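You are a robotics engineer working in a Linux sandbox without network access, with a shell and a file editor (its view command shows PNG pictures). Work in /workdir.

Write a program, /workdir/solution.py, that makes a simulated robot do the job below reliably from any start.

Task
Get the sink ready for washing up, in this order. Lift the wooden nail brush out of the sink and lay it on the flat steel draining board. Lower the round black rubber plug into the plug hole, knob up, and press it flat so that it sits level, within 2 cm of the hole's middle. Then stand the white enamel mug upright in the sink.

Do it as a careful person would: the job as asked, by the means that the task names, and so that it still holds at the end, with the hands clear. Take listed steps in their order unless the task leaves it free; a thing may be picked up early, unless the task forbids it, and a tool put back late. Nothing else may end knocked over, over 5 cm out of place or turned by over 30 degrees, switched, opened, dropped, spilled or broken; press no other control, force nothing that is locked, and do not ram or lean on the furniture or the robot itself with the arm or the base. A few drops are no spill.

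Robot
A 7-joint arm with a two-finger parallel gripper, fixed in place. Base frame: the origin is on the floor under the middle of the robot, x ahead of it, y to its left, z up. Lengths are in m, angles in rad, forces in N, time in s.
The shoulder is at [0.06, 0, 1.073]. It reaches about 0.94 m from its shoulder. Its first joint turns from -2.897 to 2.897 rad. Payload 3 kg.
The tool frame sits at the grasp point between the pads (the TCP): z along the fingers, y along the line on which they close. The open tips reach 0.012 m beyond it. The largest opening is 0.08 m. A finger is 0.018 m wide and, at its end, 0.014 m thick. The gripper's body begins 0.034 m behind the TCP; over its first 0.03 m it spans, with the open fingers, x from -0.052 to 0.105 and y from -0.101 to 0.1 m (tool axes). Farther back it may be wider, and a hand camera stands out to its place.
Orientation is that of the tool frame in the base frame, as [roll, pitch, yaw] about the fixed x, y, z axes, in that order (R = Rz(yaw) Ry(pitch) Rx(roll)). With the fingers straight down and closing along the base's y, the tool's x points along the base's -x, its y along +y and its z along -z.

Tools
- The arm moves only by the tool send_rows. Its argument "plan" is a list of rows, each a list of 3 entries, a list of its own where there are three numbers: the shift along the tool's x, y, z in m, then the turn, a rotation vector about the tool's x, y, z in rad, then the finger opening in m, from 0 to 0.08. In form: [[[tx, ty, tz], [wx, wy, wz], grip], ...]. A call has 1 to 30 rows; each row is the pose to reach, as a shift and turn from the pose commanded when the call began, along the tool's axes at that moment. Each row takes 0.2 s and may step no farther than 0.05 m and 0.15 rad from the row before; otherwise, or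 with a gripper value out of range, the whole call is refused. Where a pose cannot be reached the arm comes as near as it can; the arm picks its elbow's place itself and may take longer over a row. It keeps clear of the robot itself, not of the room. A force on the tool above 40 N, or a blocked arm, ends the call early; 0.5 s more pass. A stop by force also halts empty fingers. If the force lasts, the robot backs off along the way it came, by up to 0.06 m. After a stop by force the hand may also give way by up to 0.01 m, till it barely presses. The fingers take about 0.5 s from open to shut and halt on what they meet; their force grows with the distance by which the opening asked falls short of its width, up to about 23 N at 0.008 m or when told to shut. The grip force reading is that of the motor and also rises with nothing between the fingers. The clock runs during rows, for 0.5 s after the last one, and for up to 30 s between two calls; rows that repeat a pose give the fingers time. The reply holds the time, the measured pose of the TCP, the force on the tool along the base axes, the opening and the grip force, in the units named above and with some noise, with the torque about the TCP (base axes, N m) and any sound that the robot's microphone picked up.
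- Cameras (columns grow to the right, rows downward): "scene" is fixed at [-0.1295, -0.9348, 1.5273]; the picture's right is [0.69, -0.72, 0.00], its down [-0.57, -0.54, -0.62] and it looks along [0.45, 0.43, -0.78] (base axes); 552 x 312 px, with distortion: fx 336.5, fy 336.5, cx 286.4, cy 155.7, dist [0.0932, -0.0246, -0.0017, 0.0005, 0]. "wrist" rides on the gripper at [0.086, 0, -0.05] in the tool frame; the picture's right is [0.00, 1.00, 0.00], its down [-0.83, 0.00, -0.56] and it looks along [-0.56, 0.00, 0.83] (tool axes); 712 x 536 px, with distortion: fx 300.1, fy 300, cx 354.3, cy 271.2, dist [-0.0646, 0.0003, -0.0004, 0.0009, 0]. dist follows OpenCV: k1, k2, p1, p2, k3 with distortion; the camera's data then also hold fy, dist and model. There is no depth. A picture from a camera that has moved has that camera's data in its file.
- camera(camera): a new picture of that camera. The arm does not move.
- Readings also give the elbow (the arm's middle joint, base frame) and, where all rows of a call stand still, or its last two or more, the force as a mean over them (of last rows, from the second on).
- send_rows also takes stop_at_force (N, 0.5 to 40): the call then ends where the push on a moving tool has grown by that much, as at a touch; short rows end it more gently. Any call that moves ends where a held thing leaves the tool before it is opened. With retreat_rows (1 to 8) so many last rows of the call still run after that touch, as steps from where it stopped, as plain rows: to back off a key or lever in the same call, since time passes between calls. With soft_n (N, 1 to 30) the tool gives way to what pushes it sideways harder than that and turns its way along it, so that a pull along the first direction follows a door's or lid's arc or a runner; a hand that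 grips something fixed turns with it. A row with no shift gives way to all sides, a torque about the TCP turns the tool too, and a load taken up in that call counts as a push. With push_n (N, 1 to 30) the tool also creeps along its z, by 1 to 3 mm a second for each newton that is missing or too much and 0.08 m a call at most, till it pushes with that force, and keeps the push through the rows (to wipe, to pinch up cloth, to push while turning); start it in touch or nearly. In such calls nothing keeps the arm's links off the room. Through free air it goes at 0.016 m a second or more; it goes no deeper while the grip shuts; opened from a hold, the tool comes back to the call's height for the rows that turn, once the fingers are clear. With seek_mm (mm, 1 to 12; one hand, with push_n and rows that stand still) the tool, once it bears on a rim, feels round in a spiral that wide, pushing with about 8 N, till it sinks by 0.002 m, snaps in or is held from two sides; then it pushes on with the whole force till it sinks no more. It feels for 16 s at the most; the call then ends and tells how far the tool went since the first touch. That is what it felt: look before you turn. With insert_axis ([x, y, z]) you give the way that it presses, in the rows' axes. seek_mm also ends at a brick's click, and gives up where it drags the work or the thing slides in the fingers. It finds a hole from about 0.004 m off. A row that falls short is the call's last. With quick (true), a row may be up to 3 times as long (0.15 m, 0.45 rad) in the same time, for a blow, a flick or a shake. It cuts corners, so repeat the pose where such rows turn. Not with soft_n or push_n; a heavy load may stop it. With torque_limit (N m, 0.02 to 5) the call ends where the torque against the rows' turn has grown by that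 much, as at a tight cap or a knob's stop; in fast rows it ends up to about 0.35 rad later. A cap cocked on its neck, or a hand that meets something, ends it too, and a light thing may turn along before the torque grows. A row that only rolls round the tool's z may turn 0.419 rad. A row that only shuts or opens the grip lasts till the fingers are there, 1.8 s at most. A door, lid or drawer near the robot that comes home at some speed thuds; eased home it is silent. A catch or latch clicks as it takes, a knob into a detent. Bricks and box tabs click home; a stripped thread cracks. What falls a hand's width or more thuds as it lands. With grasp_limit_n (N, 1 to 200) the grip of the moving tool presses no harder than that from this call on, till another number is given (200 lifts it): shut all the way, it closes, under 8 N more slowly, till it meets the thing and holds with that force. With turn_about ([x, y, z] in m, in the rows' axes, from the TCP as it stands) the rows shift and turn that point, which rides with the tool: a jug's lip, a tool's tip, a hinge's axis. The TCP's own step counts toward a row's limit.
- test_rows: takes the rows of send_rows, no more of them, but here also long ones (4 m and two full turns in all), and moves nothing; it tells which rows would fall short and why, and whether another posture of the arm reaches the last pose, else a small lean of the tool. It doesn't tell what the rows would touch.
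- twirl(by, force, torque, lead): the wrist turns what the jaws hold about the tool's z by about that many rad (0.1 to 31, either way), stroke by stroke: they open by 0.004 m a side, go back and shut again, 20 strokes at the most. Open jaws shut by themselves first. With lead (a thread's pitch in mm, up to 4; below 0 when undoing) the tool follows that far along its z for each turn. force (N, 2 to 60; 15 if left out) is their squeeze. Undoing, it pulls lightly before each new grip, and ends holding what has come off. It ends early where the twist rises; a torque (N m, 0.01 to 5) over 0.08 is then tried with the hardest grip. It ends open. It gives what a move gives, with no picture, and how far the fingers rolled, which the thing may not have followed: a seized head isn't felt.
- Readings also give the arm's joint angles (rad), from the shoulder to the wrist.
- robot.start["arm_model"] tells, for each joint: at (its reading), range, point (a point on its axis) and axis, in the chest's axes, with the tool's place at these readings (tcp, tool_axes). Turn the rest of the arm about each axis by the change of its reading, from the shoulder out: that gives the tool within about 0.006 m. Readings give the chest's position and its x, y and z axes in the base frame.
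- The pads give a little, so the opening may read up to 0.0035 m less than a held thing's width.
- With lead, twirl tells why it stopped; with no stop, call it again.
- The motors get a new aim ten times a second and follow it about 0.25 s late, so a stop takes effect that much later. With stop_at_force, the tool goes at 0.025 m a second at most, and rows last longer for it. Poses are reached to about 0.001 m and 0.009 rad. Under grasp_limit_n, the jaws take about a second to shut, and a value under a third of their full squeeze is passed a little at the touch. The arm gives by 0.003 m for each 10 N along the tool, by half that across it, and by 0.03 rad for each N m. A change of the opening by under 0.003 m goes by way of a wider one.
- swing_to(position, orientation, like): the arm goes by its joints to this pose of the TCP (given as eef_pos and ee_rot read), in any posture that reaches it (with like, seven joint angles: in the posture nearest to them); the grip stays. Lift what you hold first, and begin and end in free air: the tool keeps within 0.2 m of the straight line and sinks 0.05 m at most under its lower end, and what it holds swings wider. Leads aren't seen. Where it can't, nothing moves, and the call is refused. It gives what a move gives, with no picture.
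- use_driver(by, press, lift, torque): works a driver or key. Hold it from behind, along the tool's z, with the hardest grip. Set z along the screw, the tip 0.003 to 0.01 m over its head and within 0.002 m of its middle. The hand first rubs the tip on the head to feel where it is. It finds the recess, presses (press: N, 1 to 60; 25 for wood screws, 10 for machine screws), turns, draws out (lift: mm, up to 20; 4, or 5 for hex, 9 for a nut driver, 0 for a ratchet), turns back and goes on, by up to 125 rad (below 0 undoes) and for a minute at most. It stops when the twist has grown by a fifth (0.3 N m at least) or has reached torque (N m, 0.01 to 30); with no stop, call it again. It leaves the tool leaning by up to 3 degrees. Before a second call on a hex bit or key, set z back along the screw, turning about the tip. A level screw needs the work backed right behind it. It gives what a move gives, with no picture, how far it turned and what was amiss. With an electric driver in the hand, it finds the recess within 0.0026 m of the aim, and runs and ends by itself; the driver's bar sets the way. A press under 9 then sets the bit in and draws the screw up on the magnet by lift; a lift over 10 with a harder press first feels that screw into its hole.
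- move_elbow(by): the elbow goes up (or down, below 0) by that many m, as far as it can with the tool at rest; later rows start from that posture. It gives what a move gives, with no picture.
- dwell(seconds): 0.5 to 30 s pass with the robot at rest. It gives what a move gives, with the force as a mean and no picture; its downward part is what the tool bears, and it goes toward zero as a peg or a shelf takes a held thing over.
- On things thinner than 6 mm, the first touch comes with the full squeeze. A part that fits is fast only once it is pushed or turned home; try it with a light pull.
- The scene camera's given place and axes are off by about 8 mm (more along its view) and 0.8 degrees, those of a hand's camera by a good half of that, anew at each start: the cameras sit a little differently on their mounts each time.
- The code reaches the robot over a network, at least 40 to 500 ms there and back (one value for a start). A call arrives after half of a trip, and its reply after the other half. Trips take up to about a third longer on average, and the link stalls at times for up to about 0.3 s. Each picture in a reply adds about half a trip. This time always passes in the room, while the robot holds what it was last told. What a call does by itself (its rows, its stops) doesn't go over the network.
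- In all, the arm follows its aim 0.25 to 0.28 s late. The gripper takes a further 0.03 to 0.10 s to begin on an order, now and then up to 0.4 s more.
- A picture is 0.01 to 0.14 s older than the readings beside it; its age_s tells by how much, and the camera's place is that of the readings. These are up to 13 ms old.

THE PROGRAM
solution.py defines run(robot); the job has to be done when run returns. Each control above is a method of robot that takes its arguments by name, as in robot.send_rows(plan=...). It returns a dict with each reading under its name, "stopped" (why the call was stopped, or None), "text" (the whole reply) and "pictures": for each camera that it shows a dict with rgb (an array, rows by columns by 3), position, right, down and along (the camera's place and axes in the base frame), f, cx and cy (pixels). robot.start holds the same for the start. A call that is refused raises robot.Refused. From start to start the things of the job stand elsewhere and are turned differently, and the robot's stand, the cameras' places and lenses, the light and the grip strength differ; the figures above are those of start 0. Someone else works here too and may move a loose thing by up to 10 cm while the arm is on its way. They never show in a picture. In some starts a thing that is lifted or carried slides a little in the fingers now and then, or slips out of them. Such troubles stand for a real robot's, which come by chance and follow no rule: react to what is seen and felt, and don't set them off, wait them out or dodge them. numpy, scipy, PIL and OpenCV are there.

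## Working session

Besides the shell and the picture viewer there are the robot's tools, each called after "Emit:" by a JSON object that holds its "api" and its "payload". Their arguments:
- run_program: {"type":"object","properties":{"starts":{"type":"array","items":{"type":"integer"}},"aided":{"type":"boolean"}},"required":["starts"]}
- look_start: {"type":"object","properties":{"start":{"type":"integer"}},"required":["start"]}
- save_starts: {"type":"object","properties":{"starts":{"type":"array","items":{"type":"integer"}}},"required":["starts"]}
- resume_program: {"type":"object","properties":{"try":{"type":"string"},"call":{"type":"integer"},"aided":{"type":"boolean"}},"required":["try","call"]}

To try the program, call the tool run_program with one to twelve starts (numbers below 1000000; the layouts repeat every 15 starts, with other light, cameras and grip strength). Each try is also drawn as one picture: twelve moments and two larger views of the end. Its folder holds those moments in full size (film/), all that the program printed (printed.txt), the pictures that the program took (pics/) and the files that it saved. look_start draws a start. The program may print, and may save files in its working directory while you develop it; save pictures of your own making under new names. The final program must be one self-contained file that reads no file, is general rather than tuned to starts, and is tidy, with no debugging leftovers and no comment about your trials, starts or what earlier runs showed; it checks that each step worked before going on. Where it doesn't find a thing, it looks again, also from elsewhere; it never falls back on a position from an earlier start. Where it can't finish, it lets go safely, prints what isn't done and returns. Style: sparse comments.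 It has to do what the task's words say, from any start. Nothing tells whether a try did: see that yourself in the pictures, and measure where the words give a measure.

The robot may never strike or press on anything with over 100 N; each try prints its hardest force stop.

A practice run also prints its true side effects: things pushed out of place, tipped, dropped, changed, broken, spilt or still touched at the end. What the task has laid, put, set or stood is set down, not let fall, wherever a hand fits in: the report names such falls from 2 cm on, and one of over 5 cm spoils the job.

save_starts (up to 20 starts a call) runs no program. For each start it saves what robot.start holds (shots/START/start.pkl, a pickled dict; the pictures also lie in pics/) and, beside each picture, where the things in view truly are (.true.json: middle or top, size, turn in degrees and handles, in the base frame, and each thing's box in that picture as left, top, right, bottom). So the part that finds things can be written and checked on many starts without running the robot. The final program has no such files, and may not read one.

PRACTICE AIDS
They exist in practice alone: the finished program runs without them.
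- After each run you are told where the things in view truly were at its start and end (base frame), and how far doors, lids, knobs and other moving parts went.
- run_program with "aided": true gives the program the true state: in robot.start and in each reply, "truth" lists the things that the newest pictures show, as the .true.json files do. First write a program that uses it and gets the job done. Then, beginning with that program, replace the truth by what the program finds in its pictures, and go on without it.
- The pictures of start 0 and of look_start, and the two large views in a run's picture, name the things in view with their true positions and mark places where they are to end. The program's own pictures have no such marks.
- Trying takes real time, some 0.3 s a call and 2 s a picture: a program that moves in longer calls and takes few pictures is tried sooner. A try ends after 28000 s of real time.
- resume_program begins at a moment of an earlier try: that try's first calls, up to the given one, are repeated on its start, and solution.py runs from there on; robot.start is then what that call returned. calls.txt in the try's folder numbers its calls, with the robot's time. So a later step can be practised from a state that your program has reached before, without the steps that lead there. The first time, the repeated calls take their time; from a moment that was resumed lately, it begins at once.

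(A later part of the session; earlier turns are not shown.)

```bash
cd /workdir && ls && ls dev runs && wc -l dev/main.py && sed -n 1,420p dev/main.py
```

```text
dev
pics
runs
shots
solution.py
start0
dev:
debug.py
drop.py
events.py
explore1.py
explore2.py
lib.py
main.py
main_v1.py
mont.py
mounts.pkl
o1.py
o2.py
o3.py
o4.py
o5.py
ov.py
pr.sh
showlog.py
t2.py
t3.py
t4.py
t5.py
t6.py
t7.py
t_cal.py
t_det.py
t_held.py
t_loc.py
tools_show.py
v_base.py
v_det.py
z1.py
z2.py
z3.py
z4.py
z5.py
z6.py
z7.py
z8.py

runs:
002_start0
003_start0
004_start0
005_start1
005_start10
005_start11
005_start12
005_start2
005_start3
005_start4
005_start5
005_start6
005_start7
005_start8
005_start9
007_start0
007_start5
008_start13
008_start14
008_start16
008_start17
008_start18
008_start19
008_start21
008_start22
008_start23
008_start24
008_start25
008_start26
009_start21
009_start22
009_start27
009_start28
009_start29
009_start30
009_start31
009_start32
009_start33
009_start34
009_start35
009_start36
010_start40
010_start41
010_start42
010_start43
010_start44
010_start45
1110 dev/main.py
"""Ready the sink: brush onto the draining board, plug into the plug hole, mug into the basin.

The sink is found in the pictures first; all further work is in its frame: the origin under the
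basin's middle, u towards the draining board, v towards the wall, z up from the room's floor.
A thing's pose is (u, v, z of its foot, yaw). The hand's is (u, v, z, heading, pitch, roll), the
heading being the way its camera faces.
"""
import heapq
import itertools
from contextlib import suppress

import cv2
import numpy as np
from scipy.ndimage import map_coordinates
from scipy.optimize import least_squares
from scipy.spatial.transform import Rotation

PI = np.pi
UP = np.array([0.0, 0.0, 1.0])
RISE = np.array([0.0, 0.0, 1.0, 0.0, 0.0, 0.0])
TOOL_DOWN = np.diag([-1.0, 1.0, -1.0])
OPEN = 0.08

COUNTER_Z, FLOOR_Z = 0.794, 0.640
HOLE = np.array([0.0, -0.012, 0.632])
BOARD = ((0.32, 0.68), (-0.26, 0.17), COUNTER_Z)
BASIN = ((-0.26, 0.26), (-0.18, 0.16), FLOOR_Z)
BOARD_FLAT = ((0.346, 0.656), (-0.232, 0.118))
BASIN_FLAT = ((-0.24, 0.24), (-0.15, 0.14))

# Upright solids: u, v, yaw, half length, half width, corner radius, foot, top.
FITTINGS = [
    (0.095, 0.124, 1.067, 0.095, 0.012, 0.012, 0.924, 0.978),   # spout
    (0.133, 0.290, 0.0, 0.058, 0.046, 0.0, 0.79, 0.965),        # tap block
    (0.175, 0.215, 0.0, 0.075, 0.040, 0.02, 0.88, 0.99),        # tap and lever
    (0.313, 0.218, 0.0, 0.112, 0.064, 0.01, 0.79, 0.86),        # sponge tray
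    (0.545, 0.240, 0.0, 0.125, 0.040, 0.04, 0.79, 1.04),        # bottles
    (-0.21, 0.360, 0.0, 0.200, 0.200, 0.0, 0.985, 2.0),         # window
    (0.000, 0.360, 1.067, 0.190, 0.035, 0.0, 0.985, 2.0),       # its open sash
    (0.150, 0.500, 0.0, 0.900, 0.205, 0.0, 0.0, 2.0),           # wall
    (-0.60, 0.050, 0.0, 0.235, 0.300, 0.0, 0.0, 1.0),           # dish rack
]

# Hue, its spread and least saturation.
WOOD, SPONGE, TEAL = (30, 9, 0.33), (57, 9, 0.25), (168, 12, 0.4)

DISC_HEIGHT, DISC_TOP, DISC_FOOT = 0.0064, 0.0298, 0.0293
KNOB_HEIGHT, KNOB_RADIUS = 0.0252, 0.0095
RIM_HEIGHT, RIM_RADIUS = 0.0785, 0.0432
TIPS_ON_DISC = 0.0205
PAD_CORNER = np.array([0.01, 0.0086, -0.0052])


class Mishap(Exception):
    """A step went wrong and may be tried again."""


class Cramped(Mishap):
    """There is no room for the hand."""


class Stuck(Exception):
    """The job cannot go on."""


# ---------------------------------------------------------------- geometry

def turn(angle):
    return Rotation.from_euler('z', angle).as_matrix()


def unit(v):
    return v / np.linalg.norm(v, axis=-1, keepdims=True)


def bearing(v):
    return np.arctan2(v[1], v[0])


def spokes(angles):
    return np.stack([np.cos(angles), np.sin(angles), np.zeros_like(angles)], -1)


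def circle(n):
    return spokes(np.arange(n) * 2 * PI / n)


def apart(a, b):
    return np.linalg.norm(a[..., :2] - b[..., :2], axis=-1)


def combinations(*values):
    return np.array(list(itertools.product(*values)), float)


def both_ways(*values):
    return (0, *values, *np.negative(values))


def hand_pose(u, v, z, heading=90, pitch=0):
    return np.array([u, v, z, np.radians(heading), np.radians(pitch), 0.0])


def tool_axes(pose):
    return Rotation.from_euler('ZYX', pose[..., 3:]).as_matrix() @ TOOL_DOWN


def over(pose, height):
    """The pose raised by height, and by more where the hand leans towards its camera, to keep the view wide."""
    return pose + (height + 0.08 * np.maximum(-pose[..., 4:5], 0)) * RISE


def outline_distance(du, dv, length, width, corner):
    a, b = np.abs(du) - length + corner, np.abs(dv) - width + corner
    return np.hypot(np.maximum(a, 0), np.maximum(b, 0)) + np.minimum(np.maximum(a, b), 0) - corner


def area_at(place):
    return BASIN if place[0] < BOARD[0][0] else BOARD


def around(place, reach):
    return (place[0] - reach, place[0] + reach), (place[1] - reach, place[1] + reach), place[2]


def solid_distance(points, solid):
    u, v, yaw, length, width, corner, foot, top = solid
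    local = (points - (u, v, 0)) @ turn(yaw)
    side = outline_distance(local[..., 0], local[..., 1], length, width, corner)
    height = np.maximum(foot - local[..., 2], local[..., 2] - top)
    return np.hypot(np.maximum(side, 0), np.maximum(height, 0)) + np.minimum(np.maximum(side, height), 0)


def sink_distance(points):
    """Level faces count 8 mm lower than they are, since their height is known so well."""
    u, v, z = np.moveaxis(points, -1, 0)
    rise = np.clip((z - FLOOR_Z) / (COUNTER_Z - FLOOR_Z), 0, 1) ** 0.6
    wall = outline_distance(u, v + 0.01, 0.255 + 0.05 * rise, 0.165 + 0.04 * rise, 0.05 + 0.06 * rise)
    return np.maximum(z - COUNTER_Z + 0.008, np.minimum(-wall, z - FLOOR_Z + 0.008))


def within(points, area, margin=0.0):
    return all(np.all((points[..., i] > area[i][0] + margin) & (points[..., i] < area[i][1] - margin)) for i in (0, 1))


def hand_balls(opening):
    """The fingers (the first twelve), palm, camera and wrist as balls: x, y, z in the tool's axes, and radius."""
    fingers = [(x, side * (opening / 2 + y), z, 0) for x in (-0.009, 0.009) for side in (-1, 1)
               for y, z in ((0, 0.013), (0.014, 0.013), (0.02, -0.012))]
    palm = combinations((-0.033, 0.033), np.linspace(-0.101, 0.101, 9), (-0.034, -0.067, -0.1), (0,))
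    ends = combinations((0,), (-0.101, 0.101), (-0.034, -0.067, -0.1), (0,))
    camera = combinations((-0.052, 0.07, 0.105), (-0.025, 0.025), (-0.034, -0.07), (0,))
    wrist = [(0, 0, z, 0.054) for z in np.arange(-0.13, -0.28, -0.028)] + [(0, -0.06, -0.13, 0.035)]
    return np.vstack([fingers, palm, ends, camera, wrist])


def strides(a, b):
    """The way between two hand poses in m, a turn counted by how far it carries the palm's ends."""
    return np.linalg.norm((b - a) * (1, 1, 1, 0.12, 0.2, 0.2), axis=-1)


# ---------------------------------------------------------------- pictures

def blur(image, sigma):
    return cv2.GaussianBlur(image, (0, 0), sigma)


def disc(radius):
    return cv2.getStructuringElement(cv2.MORPH_ELLIPSE, (2 * radius + 1,) * 2)


def hue_match(rgb, hue, spread, saturation):
    h, s, v = cv2.split(cv2.cvtColor(blur(rgb, 0.8) / 255, cv2.COLOR_RGB2HSV))
    return (np.clip(2 - np.abs(h - hue) / spread, 0, 1) * np.clip((s - saturation) / 0.1, 0, 1)
            * np.clip((v - 0.12) / 0.1, 0, 1))


def soft(x, knee):
    """Squash into -1..1; what is not seen counts as nothing."""
    return np.nan_to_num(x / (np.abs(x) + knee))


def average(values, weights):
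    return (values * weights).sum(-1) / np.maximum(weights.sum(-1), 1)


def climb(score, pose, steps, halvings=5):
    moves = combinations(*[(0, -s, s) if s else (0,) for s in steps])
    for _ in range(halvings):
        for _ in range(8):
            values = score(pose + moves)
            pose = pose + moves[values.argmax()]
            if values.argmax() == 0:
                break
        moves = moves / 2
    return pose, values.max()


class View:
    """A picture, with its camera's pose in the frame that axes and origin give."""

    def __init__(self, picture, axes=np.eye(3), origin=np.zeros(3)):
        self.rgb = np.asarray(picture['rgb'], np.float32)
        self.log = np.log(self.rgb + 8)
        self.grey = blur(self.log.mean(2), 0.7)
        self.blue = blur(self.log[..., 2] - self.log[..., 0], 0.8)
        self.wood = hue_match(self.rgb, *WOOD)
        self.focal = np.array([picture['f'], picture.get('fy', picture['f'])])
        self.centre = np.array([picture['cx'], picture['cy']])
        self.dist = np.array(picture.get('dist', np.zeros(5)), float)
        self.given = (axes.T @ (np.array(picture['position']) - origin),
                      axes.T @ np.array([picture[k] for k in ('right', 'down', 'along')]).T)
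        self.eye, self.axes = self.given

    def mounted(self, mount):
        """Correct the given pose by a shift and a turn in the camera's axes."""
        eye, axes = self.given
        self.eye, self.axes = eye + axes @ mount[:3], axes @ Rotation.from_rotvec(mount[3:]).as_matrix()
        return self

    def without_hand(self, pose, opening):
        mask, axes = np.zeros(self.grey.shape, np.uint8), tool_axes(pose)
        for side in (-1, 1):
            finger = [(x, side * (opening / 2 - 0.003 + y), z) for x in (-0.012, 0.013)
                      for y, z in ((0, 0.015), (0.021, 0.015), (0, -0.03), (0.033, -0.03))]
            corners = self.project(pose[:3] + np.array(finger) @ axes.T, limit=9)
            cv2.fillConvexPoly(mask, cv2.convexHull(np.int32(corners)), 1)
        mask[int(self.project(pose[:3] - 0.03 * axes[:, 2])[1]):] = 1
        for image in (self.grey, self.blue, self.wood):
            image[cv2.dilate(mask, disc(8)) > 0] = np.nan
        return self

    def project(self, points, limit=None):
        d = (points - self.eye) @ self.axes
        depth = np.maximum(d[..., 2], 1e-3)
        x, y = d[..., 0] / depth, d[..., 1] / depth
        k1, k2, p1, p2, k3 = self.dist
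        r2 = x * x + y * y
        gain = 1 + r2 * (k1 + r2 * (k2 + r2 * k3))
        lens = np.stack([x * gain + 2 * p1 * x * y + p2 * (r2 + 2 * x * x),
                         y * gain + 2 * p2 * x * y + p1 * (r2 + 2 * y * y)], -1)
        valid = r2 < (limit or 1.7 * np.sum((self.centre / self.focal) ** 2))
        return np.where(valid[..., None], lens * self.focal + self.centre, -1e3)

    def sample(self, image, points):
        pixels = self.project(points)
        return map_coordinates(image, [pixels[..., 1], pixels[..., 0]], order=1, cval=np.nan)

    def step(self, image, points, outward):
        return self.sample(image, points + outward) - self.sample(image, points - outward)

    def passes(self, points, centres):
        """How near the lines of sight to the points pass by the centres."""
        return np.linalg.norm(np.cross(centres - self.eye, unit(points - self.eye)), axis=-1)

    def from_above(self, image, middle, half, cell):
        """The image drawn on a level square round middle, and which of its cells are seen."""
        line = np.arange(-round(half / cell), round(half / cell) + 1) * cell
        pixels = self.project(np.stack(np.meshgrid(line, line, 0.0), -1)[:, :, 0] + middle).astype(np.float32)
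        drawn = cv2.remap(image, pixels, None, cv2.INTER_LINEAR)
        seen = np.all((pixels > 1) & (pixels < np.array(image.shape[1::-1]) - 2), -1)
        return np.nan_to_num(drawn), seen & np.isfinite(np.atleast_3d(drawn)[..., 0])


# ---------------------------------------------------------------- finding the sink

def sink_edges():
    """Points on the counter's outline and the basin's rim, with the angles of their normals."""
    rows = [(u, -0.272, PI / 2) for u in np.arange(-0.35, 0.7, 0.03)]
    rows += [(u, v, 0) for u in (-0.36, 0.69) for v in np.arange(-0.25, 0.2, 0.03)]
    rows += [(u, -0.222, PI / 2) for u in np.arange(-0.2, 0.21, 0.03)]
    rows += [(u, 0.205, PI / 2) for u in np.arange(-0.2, 0.15, 0.03)]
    rows += [(u, v, 0) for u in (-0.315, 0.312) for v in np.arange(-0.11, 0.13, 0.015)]
    for u, v, first in ((0.2, -0.11, -PI / 2), (-0.2, -0.11, PI), (-0.2, 0.09, PI / 2)):
        rows += [(u + 0.113 * np.cos(a), v + 0.113 * np.sin(a), a) for a in first + np.linspace(0.15, 1.42, 10)]
    return np.array(rows)


def match_sink(views):
    """Yaw and origin of a sink that faces the robot, and how far that match leads all others."""
    half, cell = 1.6, 0.005
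    marks = [(WOOD, (0.0, 0.0, 0.67)), (WOOD, (0.133, 0.25, 0.87)),
             (SPONGE, (0.32, 0.215, 0.84)), (TEAL, (0.46, 0.23, 0.92))]
    grain, colours = 0, [0] * len(marks)
    for view in views:
        image, seen = view.from_above(blur(view.log, 0.7), UP * COUNTER_Z, half, cell)
        slope = cv2.Sobel(image, -1, 1, 0) + 1j * cv2.Sobel(image, -1, 0, 1)
        way = (slope ** 2).mean(2) / (blur((abs(slope) ** 2).mean(2), 2.5) + 0.1) * cv2.erode(np.uint8(seen), disc(2))
        grain = grain + blur(way.real, 1.5) + 1j * blur(way.imag, 1.5)
        for i, (hue, place) in enumerate(marks):
            match, seen = view.from_above(hue_match(view.rgb, *hue), UP * place[2], half, cell)
            match = blur(match * seen, 2)
            colours[i] += blur(cv2.dilate(np.clip(2 * match - 3 * blur(match, 16), 0, 1), disc(3)), 2)

    yaws = np.radians(np.arange(-180, 180, 1.5))
    offsets = combinations(np.arange(-0.75, 0.4, 0.015), np.arange(0.35, 1.0, 0.015))

    def read(layer, yaw, points):
        own, shift = [np.rint(np.dot(p, turn(yaw)[:2, :2].T) / cell).astype(int) @ (1, len(layer)) for p in (points, offsets)]
        return layer.take(layer.size // 2 + np.add.outer(shift, own), mode='clip')

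    edges = sink_edges()
    scores = np.array([(read(grain, yaw, edges[:, :2]) @ np.exp(-2j * (edges[:, 2] + yaw))).real / len(edges)
                       + 0.15 * sum(read(layer, yaw, place[:2]) for layer, (_, place) in zip(colours, marks))
                       for yaw in yaws])
    k, i = np.unravel_index(scores.argmax(), scores.shape)
    others = (np.cos(yaws - yaws[k]) < np.cos(0.15))[:, None] | (apart(offsets, offsets[i]) > 0.1)
    return yaws[k], turn(yaws[k]) @ np.r_[offsets[i], 0], scores[k, i] - scores[others].max()


def front_skew(view):
    """The angle by which the lines along the counter's front differ from the u axis."""
    def sharpness(angle):
        band = combinations(np.arange(-0.32, -0.18, 0.001), np.arange(-0.2, 0.62, 0.004), (COUNTER_Z,))[:, [1, 0, 2]]
        across = soft(view.step(view.grey, band @ turn(angle).T, (0, 0.001, 0)), 0.15)
        return np.sum(across.reshape(140, -1).mean(1) ** 2)

    return max(np.radians(np.arange(-6, 6.1, 0.2)), key=sharpness)


def find_strainer(view, guess, reach):
    """The middle of the twelve slots in the plug hole, and how clearly they show."""
    cell, radius = 0.0005, 0.026
    patch, seen = view.from_above(view.grey, guess, reach + radius, cell)
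    seen = np.float32(seen)
    detail = (patch - blur(patch * seen, 6) / np.maximum(blur(seen, 6), 1e-3)) * seen
    detail /= np.sqrt(blur(detail ** 2, 6) + 0.02 ** 2)
    n = round(radius / cell)
    v, u = np.mgrid[-n:n + 1, -n:n + 1] * cell
    weight = np.clip((np.hypot(u, v) - 0.009) / 0.003, 0, 1) * np.clip((0.025 - np.hypot(u, v)) / 0.003, 0, 1)
    slots = np.float32(-weight * np.cos(12 * np.arctan2(v, u)) / weight.sum())
    match = cv2.matchTemplate(detail, slots, cv2.TM_CCORR)
    i, j = np.add(np.unravel_index(match[1:-1, 1:-1].argmax(), match[2:, 2:].shape), 1)
    shift = [(a - c) / min(2 * (a - 2 * b + c), -1e-9) for a, b, c in (match[i, j - 1:j + 2], match[i - 1:i + 2, j])]
    return guess + cell * np.r_[np.clip(shift, -1, 1) + (j, i) - len(match) // 2, 0], match[i, j]


def find_pad(view, pose, opening, side):
    """The corner of a finger's black pad, the pixel at which it shows, and how clearly."""
    axes, steps = tool_axes(pose), np.linspace(0.002, 0.014, 8)[:, None]
    corner = pose[:3] + axes @ ((PAD_CORNER + (0, opening / 2, 0)) * (1, side, 1))
    edges = corner + np.stack([steps * axes[:, 2], -steps * axes[:, 0]])
    outward = np.stack([side * axes[:, 1], -axes[:, 2]])[:, None]

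    def score(shifts, width):
        contrast = soft(view.step(view.grey, edges + (shifts @ view.axes.T)[:, None, None], width * outward), 0.7).mean(-1)
        return contrast.min(-1) + contrast.mean(-1)

    shifts = combinations(*[np.arange(-0.018, 0.018, 0.001)] * 2, (0,))
    shift, clarity = climb(lambda s: score(s, 0.0005), shifts[score(shifts, 0.0015).argmax()], (0.0005, 0.0005, 0))
    return corner, view.project(corner + view.axes @ shift), clarity


def calibrate(pads, strainers, guess):
    """The hole's place and the hand camera's mount that best explain all sightings of the pads and the strainer."""
    def errors(q):
        hole, mount = guess + np.r_[q[:2], 0], q[2:]
        misses = [(view.mounted(mount).project(corner) - pixel) * 0.7 for view, corner, pixel in pads]
        misses += [(view.mounted(mount).project(hole) - pixel) * clarity / 0.2 for view, pixel, clarity in strainers]
        return np.concatenate(misses + [q / (0.1, 0.1, 0.004, 0.004, 0.007, 0.007, 0.007, 0.007)])

    fit = least_squares(errors, np.zeros(8), x_scale=0.001).x
    fit = least_squares(errors, fit, loss='soft_l1', f_scale=2, x_scale=0.001).x
    return guess + np.r_[fit[:2], 0], fit[2:]


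# ---------------------------------------------------------------- finding the things

class Thing:
    """A loose thing. score() rates poses by the contrast across its edges, looking width to each side."""
    cell, yaws, hover = 0.004, (0.0,), 0.045

    def __init__(self, area):
        self.pose, self.area = None, area

    def find(self, view, area):
        poses = combinations(np.arange(*area[0], self.cell), np.arange(*area[1], self.cell), area[2:], (0.0,))
        middles = poses[:, :3] + 0.02 * UP
        poses = poses[self.likely(view, middles) & (unit(view.eye - middles)[:, 2] > 0.5)]
        if not len(poses):
            return None, 0.0
        poses = (poses[:, None] + np.outer(self.yaws, (0, 0, 0, 1))).reshape(-1, 4)
        values, found = self.score(view, poses, 0.75 * self.cell), []
        for _ in range(4):
            pose = poses[values.argmax()]
            values[apart(poses, pose) < 0.02] = -9
            width = np.clip(1.3 * np.linalg.norm(pose[:3] - view.eye) / view.focal[0], 0.0006, 0.0019)
            found.append(climb(lambda p: self.score(view, p, width), pose, (0.002, 0.002, 0, 0.1 * (len(self.yaws) > 1))))
        return max(found, key=lambda f: f[1])

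    def likely(self, view, points):
        return np.isfinite(view.sample(view.grey, points))

    def seen(self, view, pose):
        self.pose = pose

    def carried(self, place, turned):
        self.pose, self.area = np.r_[place, self.pose[3] + turned], area_at(place)

    def handles(self):
        return []

    def solids(self):
        return [] if self.pose is None else self.body() + self.handles()

    def surface(self):
        """Points round its foot and its top."""
        ring = circle(12)
        return np.vstack([(ring if corner >= width else np.clip(2 * ring, -1, 1)) * (length, width, 0) @ turn(yaw).T + (u, v, z)
                          for u, v, yaw, length, width, corner, foot, top in self.solids() for z in (foot, top)])


class Brush(Thing):
    name, sure, opening, widths = 'brush', 0.42, 0.074, (0.028, 0.041)
    cell, yaws = 0.008, np.arange(0, PI, PI / 10)
    # Its wooden block with the bristles down, up or sideways: foot, top, half width, and the height to grip at.
    blocks = [(0.019, 0.031, 0.017, 0.023), (0.003, 0.018, 0.017, 0.017), (0.003, 0.033, 0.008, 0.02)]
    block = blocks[0]

    def body(self):
```

```bash
cd /workdir && sed -n 420,760p dev/main.py
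```

```text
    def body(self):
        u, v, z, yaw = self.pose
        return [(u, v, yaw, 0.048, 0.018, 0.005, z, z + 0.034)]

    def grasps(self):
        """Hand poses across its width, and what each costs."""
        flip, skew, pitch, roll, shift, rise = combinations(
            (-PI, 0, PI, 2 * PI), both_ways(0.3, 0.6), both_ways(0.17, 0.33, 0.48), both_ways(0.17, 0.3),
            both_ways(0.015), (0, 0.004, 0.008)).T
        places = self.pose[:3] + np.outer(shift, spokes(self.pose[3])) + np.outer(self.block[3] + rise, UP)
        costs = 2 * abs(skew) + 1.2 * abs(pitch) + 2.5 * abs(roll) + 20 * abs(shift) + 30 * rise
        return np.c_[places, self.pose[3] + flip + skew, pitch, roll], costs

    def find(self, view, area):
        tuft = disc(min(round(0.008 * view.focal[0] / max(view.eye[2] - area[2], 0.01)), 20))
        self.wood = np.where(np.isnan(view.wood), np.nan, cv2.morphologyEx(np.nan_to_num(view.wood), cv2.MORPH_CLOSE, tuft))
        return super().find(view, area)

    def likely(self, view, points):
        return view.sample(self.wood, points) > 0.3

    def seen(self, view, pose):
        self.pose = pose
        self.block = max(self.blocks, key=lambda block: self.block_score(view, pose[None], 0.0015, block))

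    def score(self, view, poses, width):
        return np.max([self.block_score(view, poses, width, block) for block in self.blocks], 0)

    def block_score(self, view, poses, width, block):
        foot, top, half, _ = block
        outline = np.r_[combinations(np.linspace(-0.036, 0.036, 7), (-1, 1), (0,)),
                        combinations((-0.0465, 0.0465), np.linspace(-0.5, 0.5, 4), (0,))]
        normals = np.sign(outline) * (np.abs(outline) > (0.04, 0.9, 0))
        outline = outline * (1, half, 0)
        axes = Rotation.from_rotvec(poses[:, 3:] * UP).as_matrix().swapaxes(1, 2)
        out, edge = normals @ axes, poses[:, None, :3] + outline @ axes
        edge = edge + UP * np.where(((view.eye - edge) * out).sum(-1, keepdims=True) > 0, foot, top)
        back = poses[:, None, :3] + outline * (0.7, 0.3, 0) @ axes + (top + 0.002) * UP
        steps = sum(np.nan_to_num(-view.step(self.wood, edge, w * out)) for w in (width, 0.006))
        return (0.35 * steps + 0.3 * np.nan_to_num(view.sample(self.wood, back))).mean(-1)


class Plug(Thing):
    name, sure, opening, widths = 'plug', 0.55, 0.032, (0.0155, 0.022)

    def body(self):
        u, v, z, _ = self.pose
        return [(u, v, 0, 0.031, 0.031, 0.031, z, z + 0.007), (u, v, 0, 0.01, 0.01, 0.01, z, z + 0.027)]

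    def grasps(self):
        """Hand poses on its knob, and what each costs."""
        heading, pitch = combinations(np.radians(np.arange(-45, 270, 15)), both_ways(0.17, 0.33)).T
        places = np.tile(self.pose[:3] + TIPS_ON_DISC * UP, (len(heading), 1))
        return np.c_[places, heading, pitch, 0 * pitch], 4 * abs(pitch)

    def find(self, view, area):
        pose, score = super().find(view, area)
        if area is BASIN and pose is not None and apart(pose, HOLE) < 0.03:
            return super().find(view, around(HOLE + 0.004 * UP, 0.035))
        return pose, score

    def score(self, view, poses, width):
        foot, out = poses[:, None, :3], circle(48 if width < 0.002 else 16)
        top, knob = foot + DISC_HEIGHT * UP + DISC_TOP * out, foot + KNOB_HEIGHT * UP
        facing, clear = (unit(view.eye - top) * out).sum(-1), view.passes(top, knob) > 0.013
        upper = soft(view.step(view.grey, top, width * out), 0.15)
        outline = np.where(facing > 0, soft(view.step(view.grey, foot + DISC_TOP * out, width * out), 0.15), upper)
        edges = average(np.maximum(outline, -0.5 * outline) - 0.6 * upper * (facing * DISC_HEIGHT > 1.5 * width), clear)

        rubber = top - 0.007 * out
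        shade, bare = view.sample(view.grey, rubber), clear & (view.passes(rubber, knob) > 0.014)
        level = average(np.nan_to_num(shade, nan=5), bare)[:, None]
        blotchy = average(np.nan_to_num(np.abs(shade - level), nan=0.2), bare)

        crown = soft(-view.step(view.grey, knob + KNOB_RADIUS * out, width * out), 0.4).mean(-1)
        gleam = np.maximum(*[view.sample(view.grey, knob + r * out) for r in (0.005, 0.0082)])
        lone = soft(gleam - np.maximum(view.sample(view.grey, knob + (0.012 + width) * out), level), 0.4)
        lone = np.sort(lone)[:, :len(out) * 3 // 4].mean(-1)
        return 0.7 * edges + 0.4 * crown + 0.6 * lone - 2 * np.minimum(blotchy, 0.4)

    def find_held(self, view, guess):
        """Fit a level disc to the arc that stands out before the fingers."""
        out = spokes(bearing(view.eye - guess) + np.linspace(-1.3, 1.3, 50))

        def score(feet, width):
            top = feet[:, None] + DISC_HEIGHT * UP + DISC_TOP * out
            side = np.clip((unit(view.eye - top) * out).sum(-1) * DISC_HEIGHT / width / 2 - 0.5, 0, 1)
            outline = soft(view.step(view.grey, feet[:, None] + DISC_FOOT * out, width * out), 0.5)
            return (outline - side * soft(view.step(view.grey, top, width * out), 0.5)).mean(-1)

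        foot, _ = climb(lambda p: score(p, 0.0012), guess, (0.002, 0.002, 0), 2)
        return climb(lambda p: score(p, 0.0005), foot, (0.0005, 0.0005, 0), 4)


class Mug(Thing):
    name, sure, opening, widths = 'mug', 0.26, 0.034, (0.0012, 0.009)
    hover = 0.055

    def body(self):
        u, v, z, _ = self.pose
        return [(u, v, 0, 0.044, 0.044, 0.044, z, z + 0.08)]

    def grasps(self):
        """Hand poses that pinch the rim, cheapest where there is surely no handle."""
        side, flip, pitch, rise = combinations(
            range(0, 72, 3), PI * np.arange(-2.5, 2), both_ways(0.17, 0.33, 0.48), (0, 0.004, 0.008)).T
        votes = np.max([np.roll(self.votes, k) for k in range(-5, 6)], 0)
        doubt = (votes - votes.min()) / (np.ptp(votes) + 1e-6)
        angle = side * 2 * PI / 72
        places = self.pose[:3] + 0.04 * spokes(angle) + np.outer(0.063 + rise, UP)
        return np.c_[places, angle + flip, pitch, 0 * pitch], doubt[side.astype(int)] + 2 * abs(pitch) + 40 * rise

    def handles(self):
        """A solid for each place where the handle may be."""
        u, v, z, _ = self.pose
        maybe = (self.votes > self.votes.max() - 0.25).reshape(-1, 4).any(1)
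        return [(u + du, v + dv, 0, 0.018, 0.018, 0.018, z + 0.02, z + 0.072)
                for du, dv, _ in 0.058 * circle(72).reshape(-1, 4, 3).mean(1)[maybe]]

    def likely(self, view, points):
        return np.isfinite(view.sample(view.grey, points[:, None] + 0.06 * UP + RIM_RADIUS * circle(8))).sum(-1) > 3

    def score(self, view, poses, width):
        out = circle(40 if width < 0.002 else 20)
        rim = poses[:, None, :3] + RIM_HEIGHT * UP + RIM_RADIUS * out
        band = np.mean([view.sample(view.blue, rim + k * width * out) for k in (-0.7, 0, 0.7)], 0)
        inner, outer = rim - (0.004 + width) * out, rim + (0.004 + width) * out
        bluer = band - np.maximum(view.sample(view.blue, inner), view.sample(view.blue, outer))
        darker = view.sample(view.grey, inner) - view.sample(view.grey, rim)
        return (soft(bluer, 0.15) + 0.5 * soft(darker, 0.4)).mean(-1)

    def seen(self, view, pose):
        """Directions in which a bow as white as the wall shows gain votes for the handle; bare ones lose."""
        if self.pose is None or apart(pose, self.pose) > 0.01:
            self.votes = 0
        out = circle(72)[:, None]
        bow = np.array([(0.052, 0.066), (0.058, 0.067), (0.064, 0.065), (0.069, 0.06), (0.071, 0.053), (0.07, 0.046)])
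        points = pose[:3] + bow[:, :1] * out + bow[:, 1:] * UP
        white = np.nanpercentile(view.sample(view.grey, pose[:3] + 0.07 * UP + 0.036 * circle(24)), 70)
        votes = soft(view.sample(view.grey, points) - white + 0.45, 0.2)
        axis = pose[:3] + np.linspace(0.01, RIM_HEIGHT, 8)[:, None] * UP
        level = view.eye + (points - view.eye)[..., None, :] * ((axis[:, 2] - view.eye[2]) / (points[..., 2:] - view.eye[2]))[..., None]
        self.votes = self.votes + (votes * (apart(level, axis).min(-1) > 0.046)).mean(-1)
        self.pose = pose

    def carried(self, place, turned):
        super().carried(place, 0)
        self.votes = np.roll(self.votes, round(turned / (2 * PI) * 72))


# ---------------------------------------------------------------- moving

class Arm:
    """Moves the hand clear of the sink, its fittings and the loose things."""

    def __init__(self, robot, things):
        self.robot, self.things, self.reply = robot, things, robot.start
        self.axes, self.origin = np.eye(3), np.zeros(3)
        self.command = OPEN
        self.held, self.offset, self.heading, self.load = None, None, None, np.zeros((0, 4))
        self.shunned = []

    @property
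    def shoulder(self):
        start = self.robot.start
        return self.axes.T @ (np.add(start['chest position'], start['arm_model']['point'][1]) - self.origin)

    @property
    def pose(self):
        place = self.axes.T @ (np.array(self.reply['eef_pos']) - self.origin)
        axes = self.axes.T @ Rotation.from_euler('xyz', self.reply['ee_rot']).as_matrix()
        heading, pitch, roll = Rotation.from_matrix(axes @ TOOL_DOWN).as_euler('ZYX')
        easiest = self.easiest_heading(place)
        return np.r_[place, easiest + (heading - easiest + PI) % (2 * PI) - PI, pitch, roll]

    def easiest_heading(self, places):
        """The heading at which the last joint is in the middle of its range."""
        return bearing((places - self.shoulder).T) - np.mean(self.robot.start['arm_model']['range'][6])

    def clearance(self, poses, opening=None, target=None):
        """The least gap at each pose, the reach that is left included. The fingers may touch the target's body."""
        balls = np.vstack([hand_balls(self.reply['opening'] if opening is None else opening), self.load])
        axes = tool_axes(poses)
        along = axes[:, :, 2]
        side = unit(np.cross(along, self.shoulder - poses[:, :3]))
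        wrist = poses[:, :3] - 0.207 * along + 0.088 * np.cross(side, along)
        points = np.concatenate([poses[:, None, :3] + balls[:, :3] @ axes.swapaxes(1, 2),
                                 np.stack([wrist + k * side for k in (-0.07, 0, 0.07)], 1)], 1)
        gaps = sink_distance(points)
        low, high = points.min((0, 1)), points.max((0, 1))
        for solid in FITTINGS + [s for thing in self.things if thing is not self.held for s in thing.solids()]:
            if solid_distance((low + high) / 2, solid) < np.linalg.norm(high - low) / 2 + 0.08:
                first = 12 if target and solid in target.body() else 0
                gaps[:, first:] = np.minimum(gaps[:, first:], solid_distance(points[:, first:], solid))
        reach = 0.712 - np.linalg.norm(wrist - self.shoulder, axis=1)
        return np.minimum((gaps - np.r_[balls[:, 3], [0.055] * 3]).min(1), reach)

    def choose(self, poses, costs, hover, opening=None, target=None):
        """The cheapest pose with room for the hand at it and above it, else the roomiest."""
        usable = np.abs(poses[:, 3] - self.easiest_heading(poses[:, :3])) < np.radians(140)
        costs = costs + 0.1 * np.abs(poses[:, 3] - PI / 2) + 0.05 * np.abs(poses[:, 3] - self.pose[3])
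        costs = costs + 0.6 * sum(strides(poses, np.r_[pose[:2], 0, pose[3:]] + poses * RISE) < 0.03 for pose in self.shunned)
        poses = poses[usable][np.argsort(costs[usable])]
        best, best_gap = None, 0.002
        for batch in np.array_split(poses, len(poses) // 100 + 1) if len(poses) else []:
            gaps = np.min([self.clearance(batch + k * RISE, opening, target) for k in (0.004, hover / 2)]
                          + [self.clearance(over(batch, hover))], 0)
            if gaps.max() > 0.0115:
                return batch[np.argmax(gaps > 0.0115)]
            if gaps.max() > best_gap + 0.001:
                best, best_gap = batch[gaps.argmax()], gaps.max()
        if best is None:
            raise Cramped('there is no room for the hand')
        return best

    def route(self, goal, margin):
        """A* over a few waypoints that the two ends suggest; None if there is no way."""
        ends = np.array([self.pose, goal])
        end_gaps = self.clearance(ends)

        def roomy(poses):
            allowed = (end_gaps + 0.1 * strides(ends, poses[:, None])).min(1)
            return self.clearance(poses) > np.minimum(allowed, margin) - 0.002

        spots = [tuple(end[:2]) for end in ends] + [(end[0], v) for end in ends for v in (-0.06, -0.12)]
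        if ends[:, 2].min() < COUNTER_Z:
            spots += [(-0.02, -0.06), (0.14, -0.07)]
        heights = [*ends[:, 2], 0.74, 0.86, 0.92, 0.98, 1.05]
        turns = [tuple(end[3:]) for end in ends] + [(PI / 2, 0, 0)]
        nodes = np.array([(*spot, z, *angles) for spot in spots for z in heights for angles in turns if z > ends[:, 2].min() - 0.01])
        nodes = nodes[np.unique(np.round(nodes / (0.02, 0.02, 0.02, 0.2, 0.1, 0.1)), axis=0, return_index=True)[1]]
        nodes = np.vstack([ends, nodes[roomy(nodes)]])
        left = strides(nodes, goal) + 0.06 * (np.arange(len(nodes)) != 1)
        queue, done = [(0.0, 0.0, [0])], set()
        while queue:
            _, cost, path = heapq.heappop(queue)
            if path[-1] in done:
                continue
            if len(path) > 1:
                a, b = nodes[path[-2:]]
                if not roomy(np.linspace(a, b, int(strides(a, b) / 0.015) + 2)).all():
                    continue
            if path[-1] == 1:
                return nodes[path[1:]]
            done.add(path[-1])
            further = cost + strides(nodes, nodes[path[-1]]) + 0.06
            for k in set(range(len(nodes))) - done:
                heapq.heappush(queue, (further[k] + 1.3 * left[k], further[k], path + [k]))
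        return None

    def send(self, rows, **options):
        """Returns whether a touch that was asked for ended the rows."""
        try:
            self.reply = self.robot.send_rows(plan=rows, **options)
        except self.robot.Refused as refusal:
            raise Mishap(f'a move was refused: {refusal}')
        stopped = self.reply['stopped'] or ''
        if self.held and ('left the tool' in stopped or self.reply['opening'] < self.held.widths[0]):
            lost = self.held
            self.let_go()
            lost.pose = None
            raise Mishap(f'the {lost.name} slipped out of the fingers')
        if stopped and 'as was asked' not in stopped and 'left the tool' not in stopped:
            raise Mishap(stopped)
        return 'as was asked' in stopped

    def glide(self, goal, pace=0.028, guard=None):
        """Go straight, pace m a row; with guard, stop at that force and return True."""
        start = self.pose
        count = int(max(np.linalg.norm(goal[:3] - start[:3]) / pace, np.linalg.norm(goal[3:] - start[3:]) / 0.085)) + 1
        if count > 28:
            return self.glide((start + goal) / 2, pace, guard) or self.glide(goal, pace, guard)
        share = np.arange(1, count + 1) / count
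        if guard is None:
            share -= 0.38 * np.sin(2 * PI * share) / (2 * PI)
        poses, axes = start + np.outer(np.r_[share, 1], goal - start), tool_axes(start)
        rows = [[((pose[:3] - start[:3]) @ axes).tolist(), Rotation.from_matrix(axes.T @ tool_axes(pose)).as_rotvec().tolist(),
                 self.command] for pose in poses]
        touched = self.send(rows, **({} if guard is None else {'stop_at_force': guard}))
        if guard is None and strides(self.pose, goal) > 0.015:
            self.shunned.append(goal)
            raise Mishap('the arm fell short of its aim')
        return touched

    def move(self, goal):
        if strides(self.pose, goal) < 0.003:
            return
        if self.clearance(goal[None])[0] < 0:
            raise Cramped('there is no room for the hand')
        path = self.route(goal, 0.025)
        if path is None:
            path = self.route(goal, 0.008)
        if path is None:
            raise Mishap('there is no clear way for the hand')
        for pose in path:
            self.glide(pose)

    def settle(self, goal):
        for _ in range(4):
            if strides(self.pose, goal) > 0.0005:
                self.glide(goal)

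    def lift(self, height):
        self.glide(self.pose + height * RISE, pace=0.012)

    def touch_down(self, expected, force=3.5, pace=0.0015):
        """Lower till the hand bears on something; returns how far above the expected pose that is."""
        for _ in range(5):
            before = self.pose[2]
            touched = self.glide(expected - 0.008 * RISE, pace, force)
            above = self.pose[2] - expected[2]
            if not touched or above < 0.002 or before - self.pose[2] < 0.001:
                break
        return above

    def grip(self, opening):
        self.command = opening
        self.send([[[0, 0, 0], [0, 0, 0], opening]] * 2)

    def hold(self, thing):
        """From now on the thing rides with the hand."""
        pose = self.pose
        points = (thing.surface() - pose[:3]) @ tool_axes(pose)
        self.held, self.load = thing, np.c_[points, np.zeros(len(points))]
        self.offset, self.heading = (thing.pose[:3] - pose[:3]) @ turn(pose[3]), pose[3]

    def held_place(self):
        return self.pose[:3] + turn(self.pose[3]) @ self.offset

    def holding_at(self, place, heading):
        """The hand pose that brings the held thing to the place."""
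        return np.r_[place - turn(heading) @ self.offset, heading, self.pose[4], 0.0]

    def let_go(self):
        thing = self.held
        thing.carried(self.held_place(), self.pose[3] - self.heading)
        self.held, self.load = None, np.zeros((0, 4))
        self.grip(thing.opening)


# ---------------------------------------------------------------- the job
```

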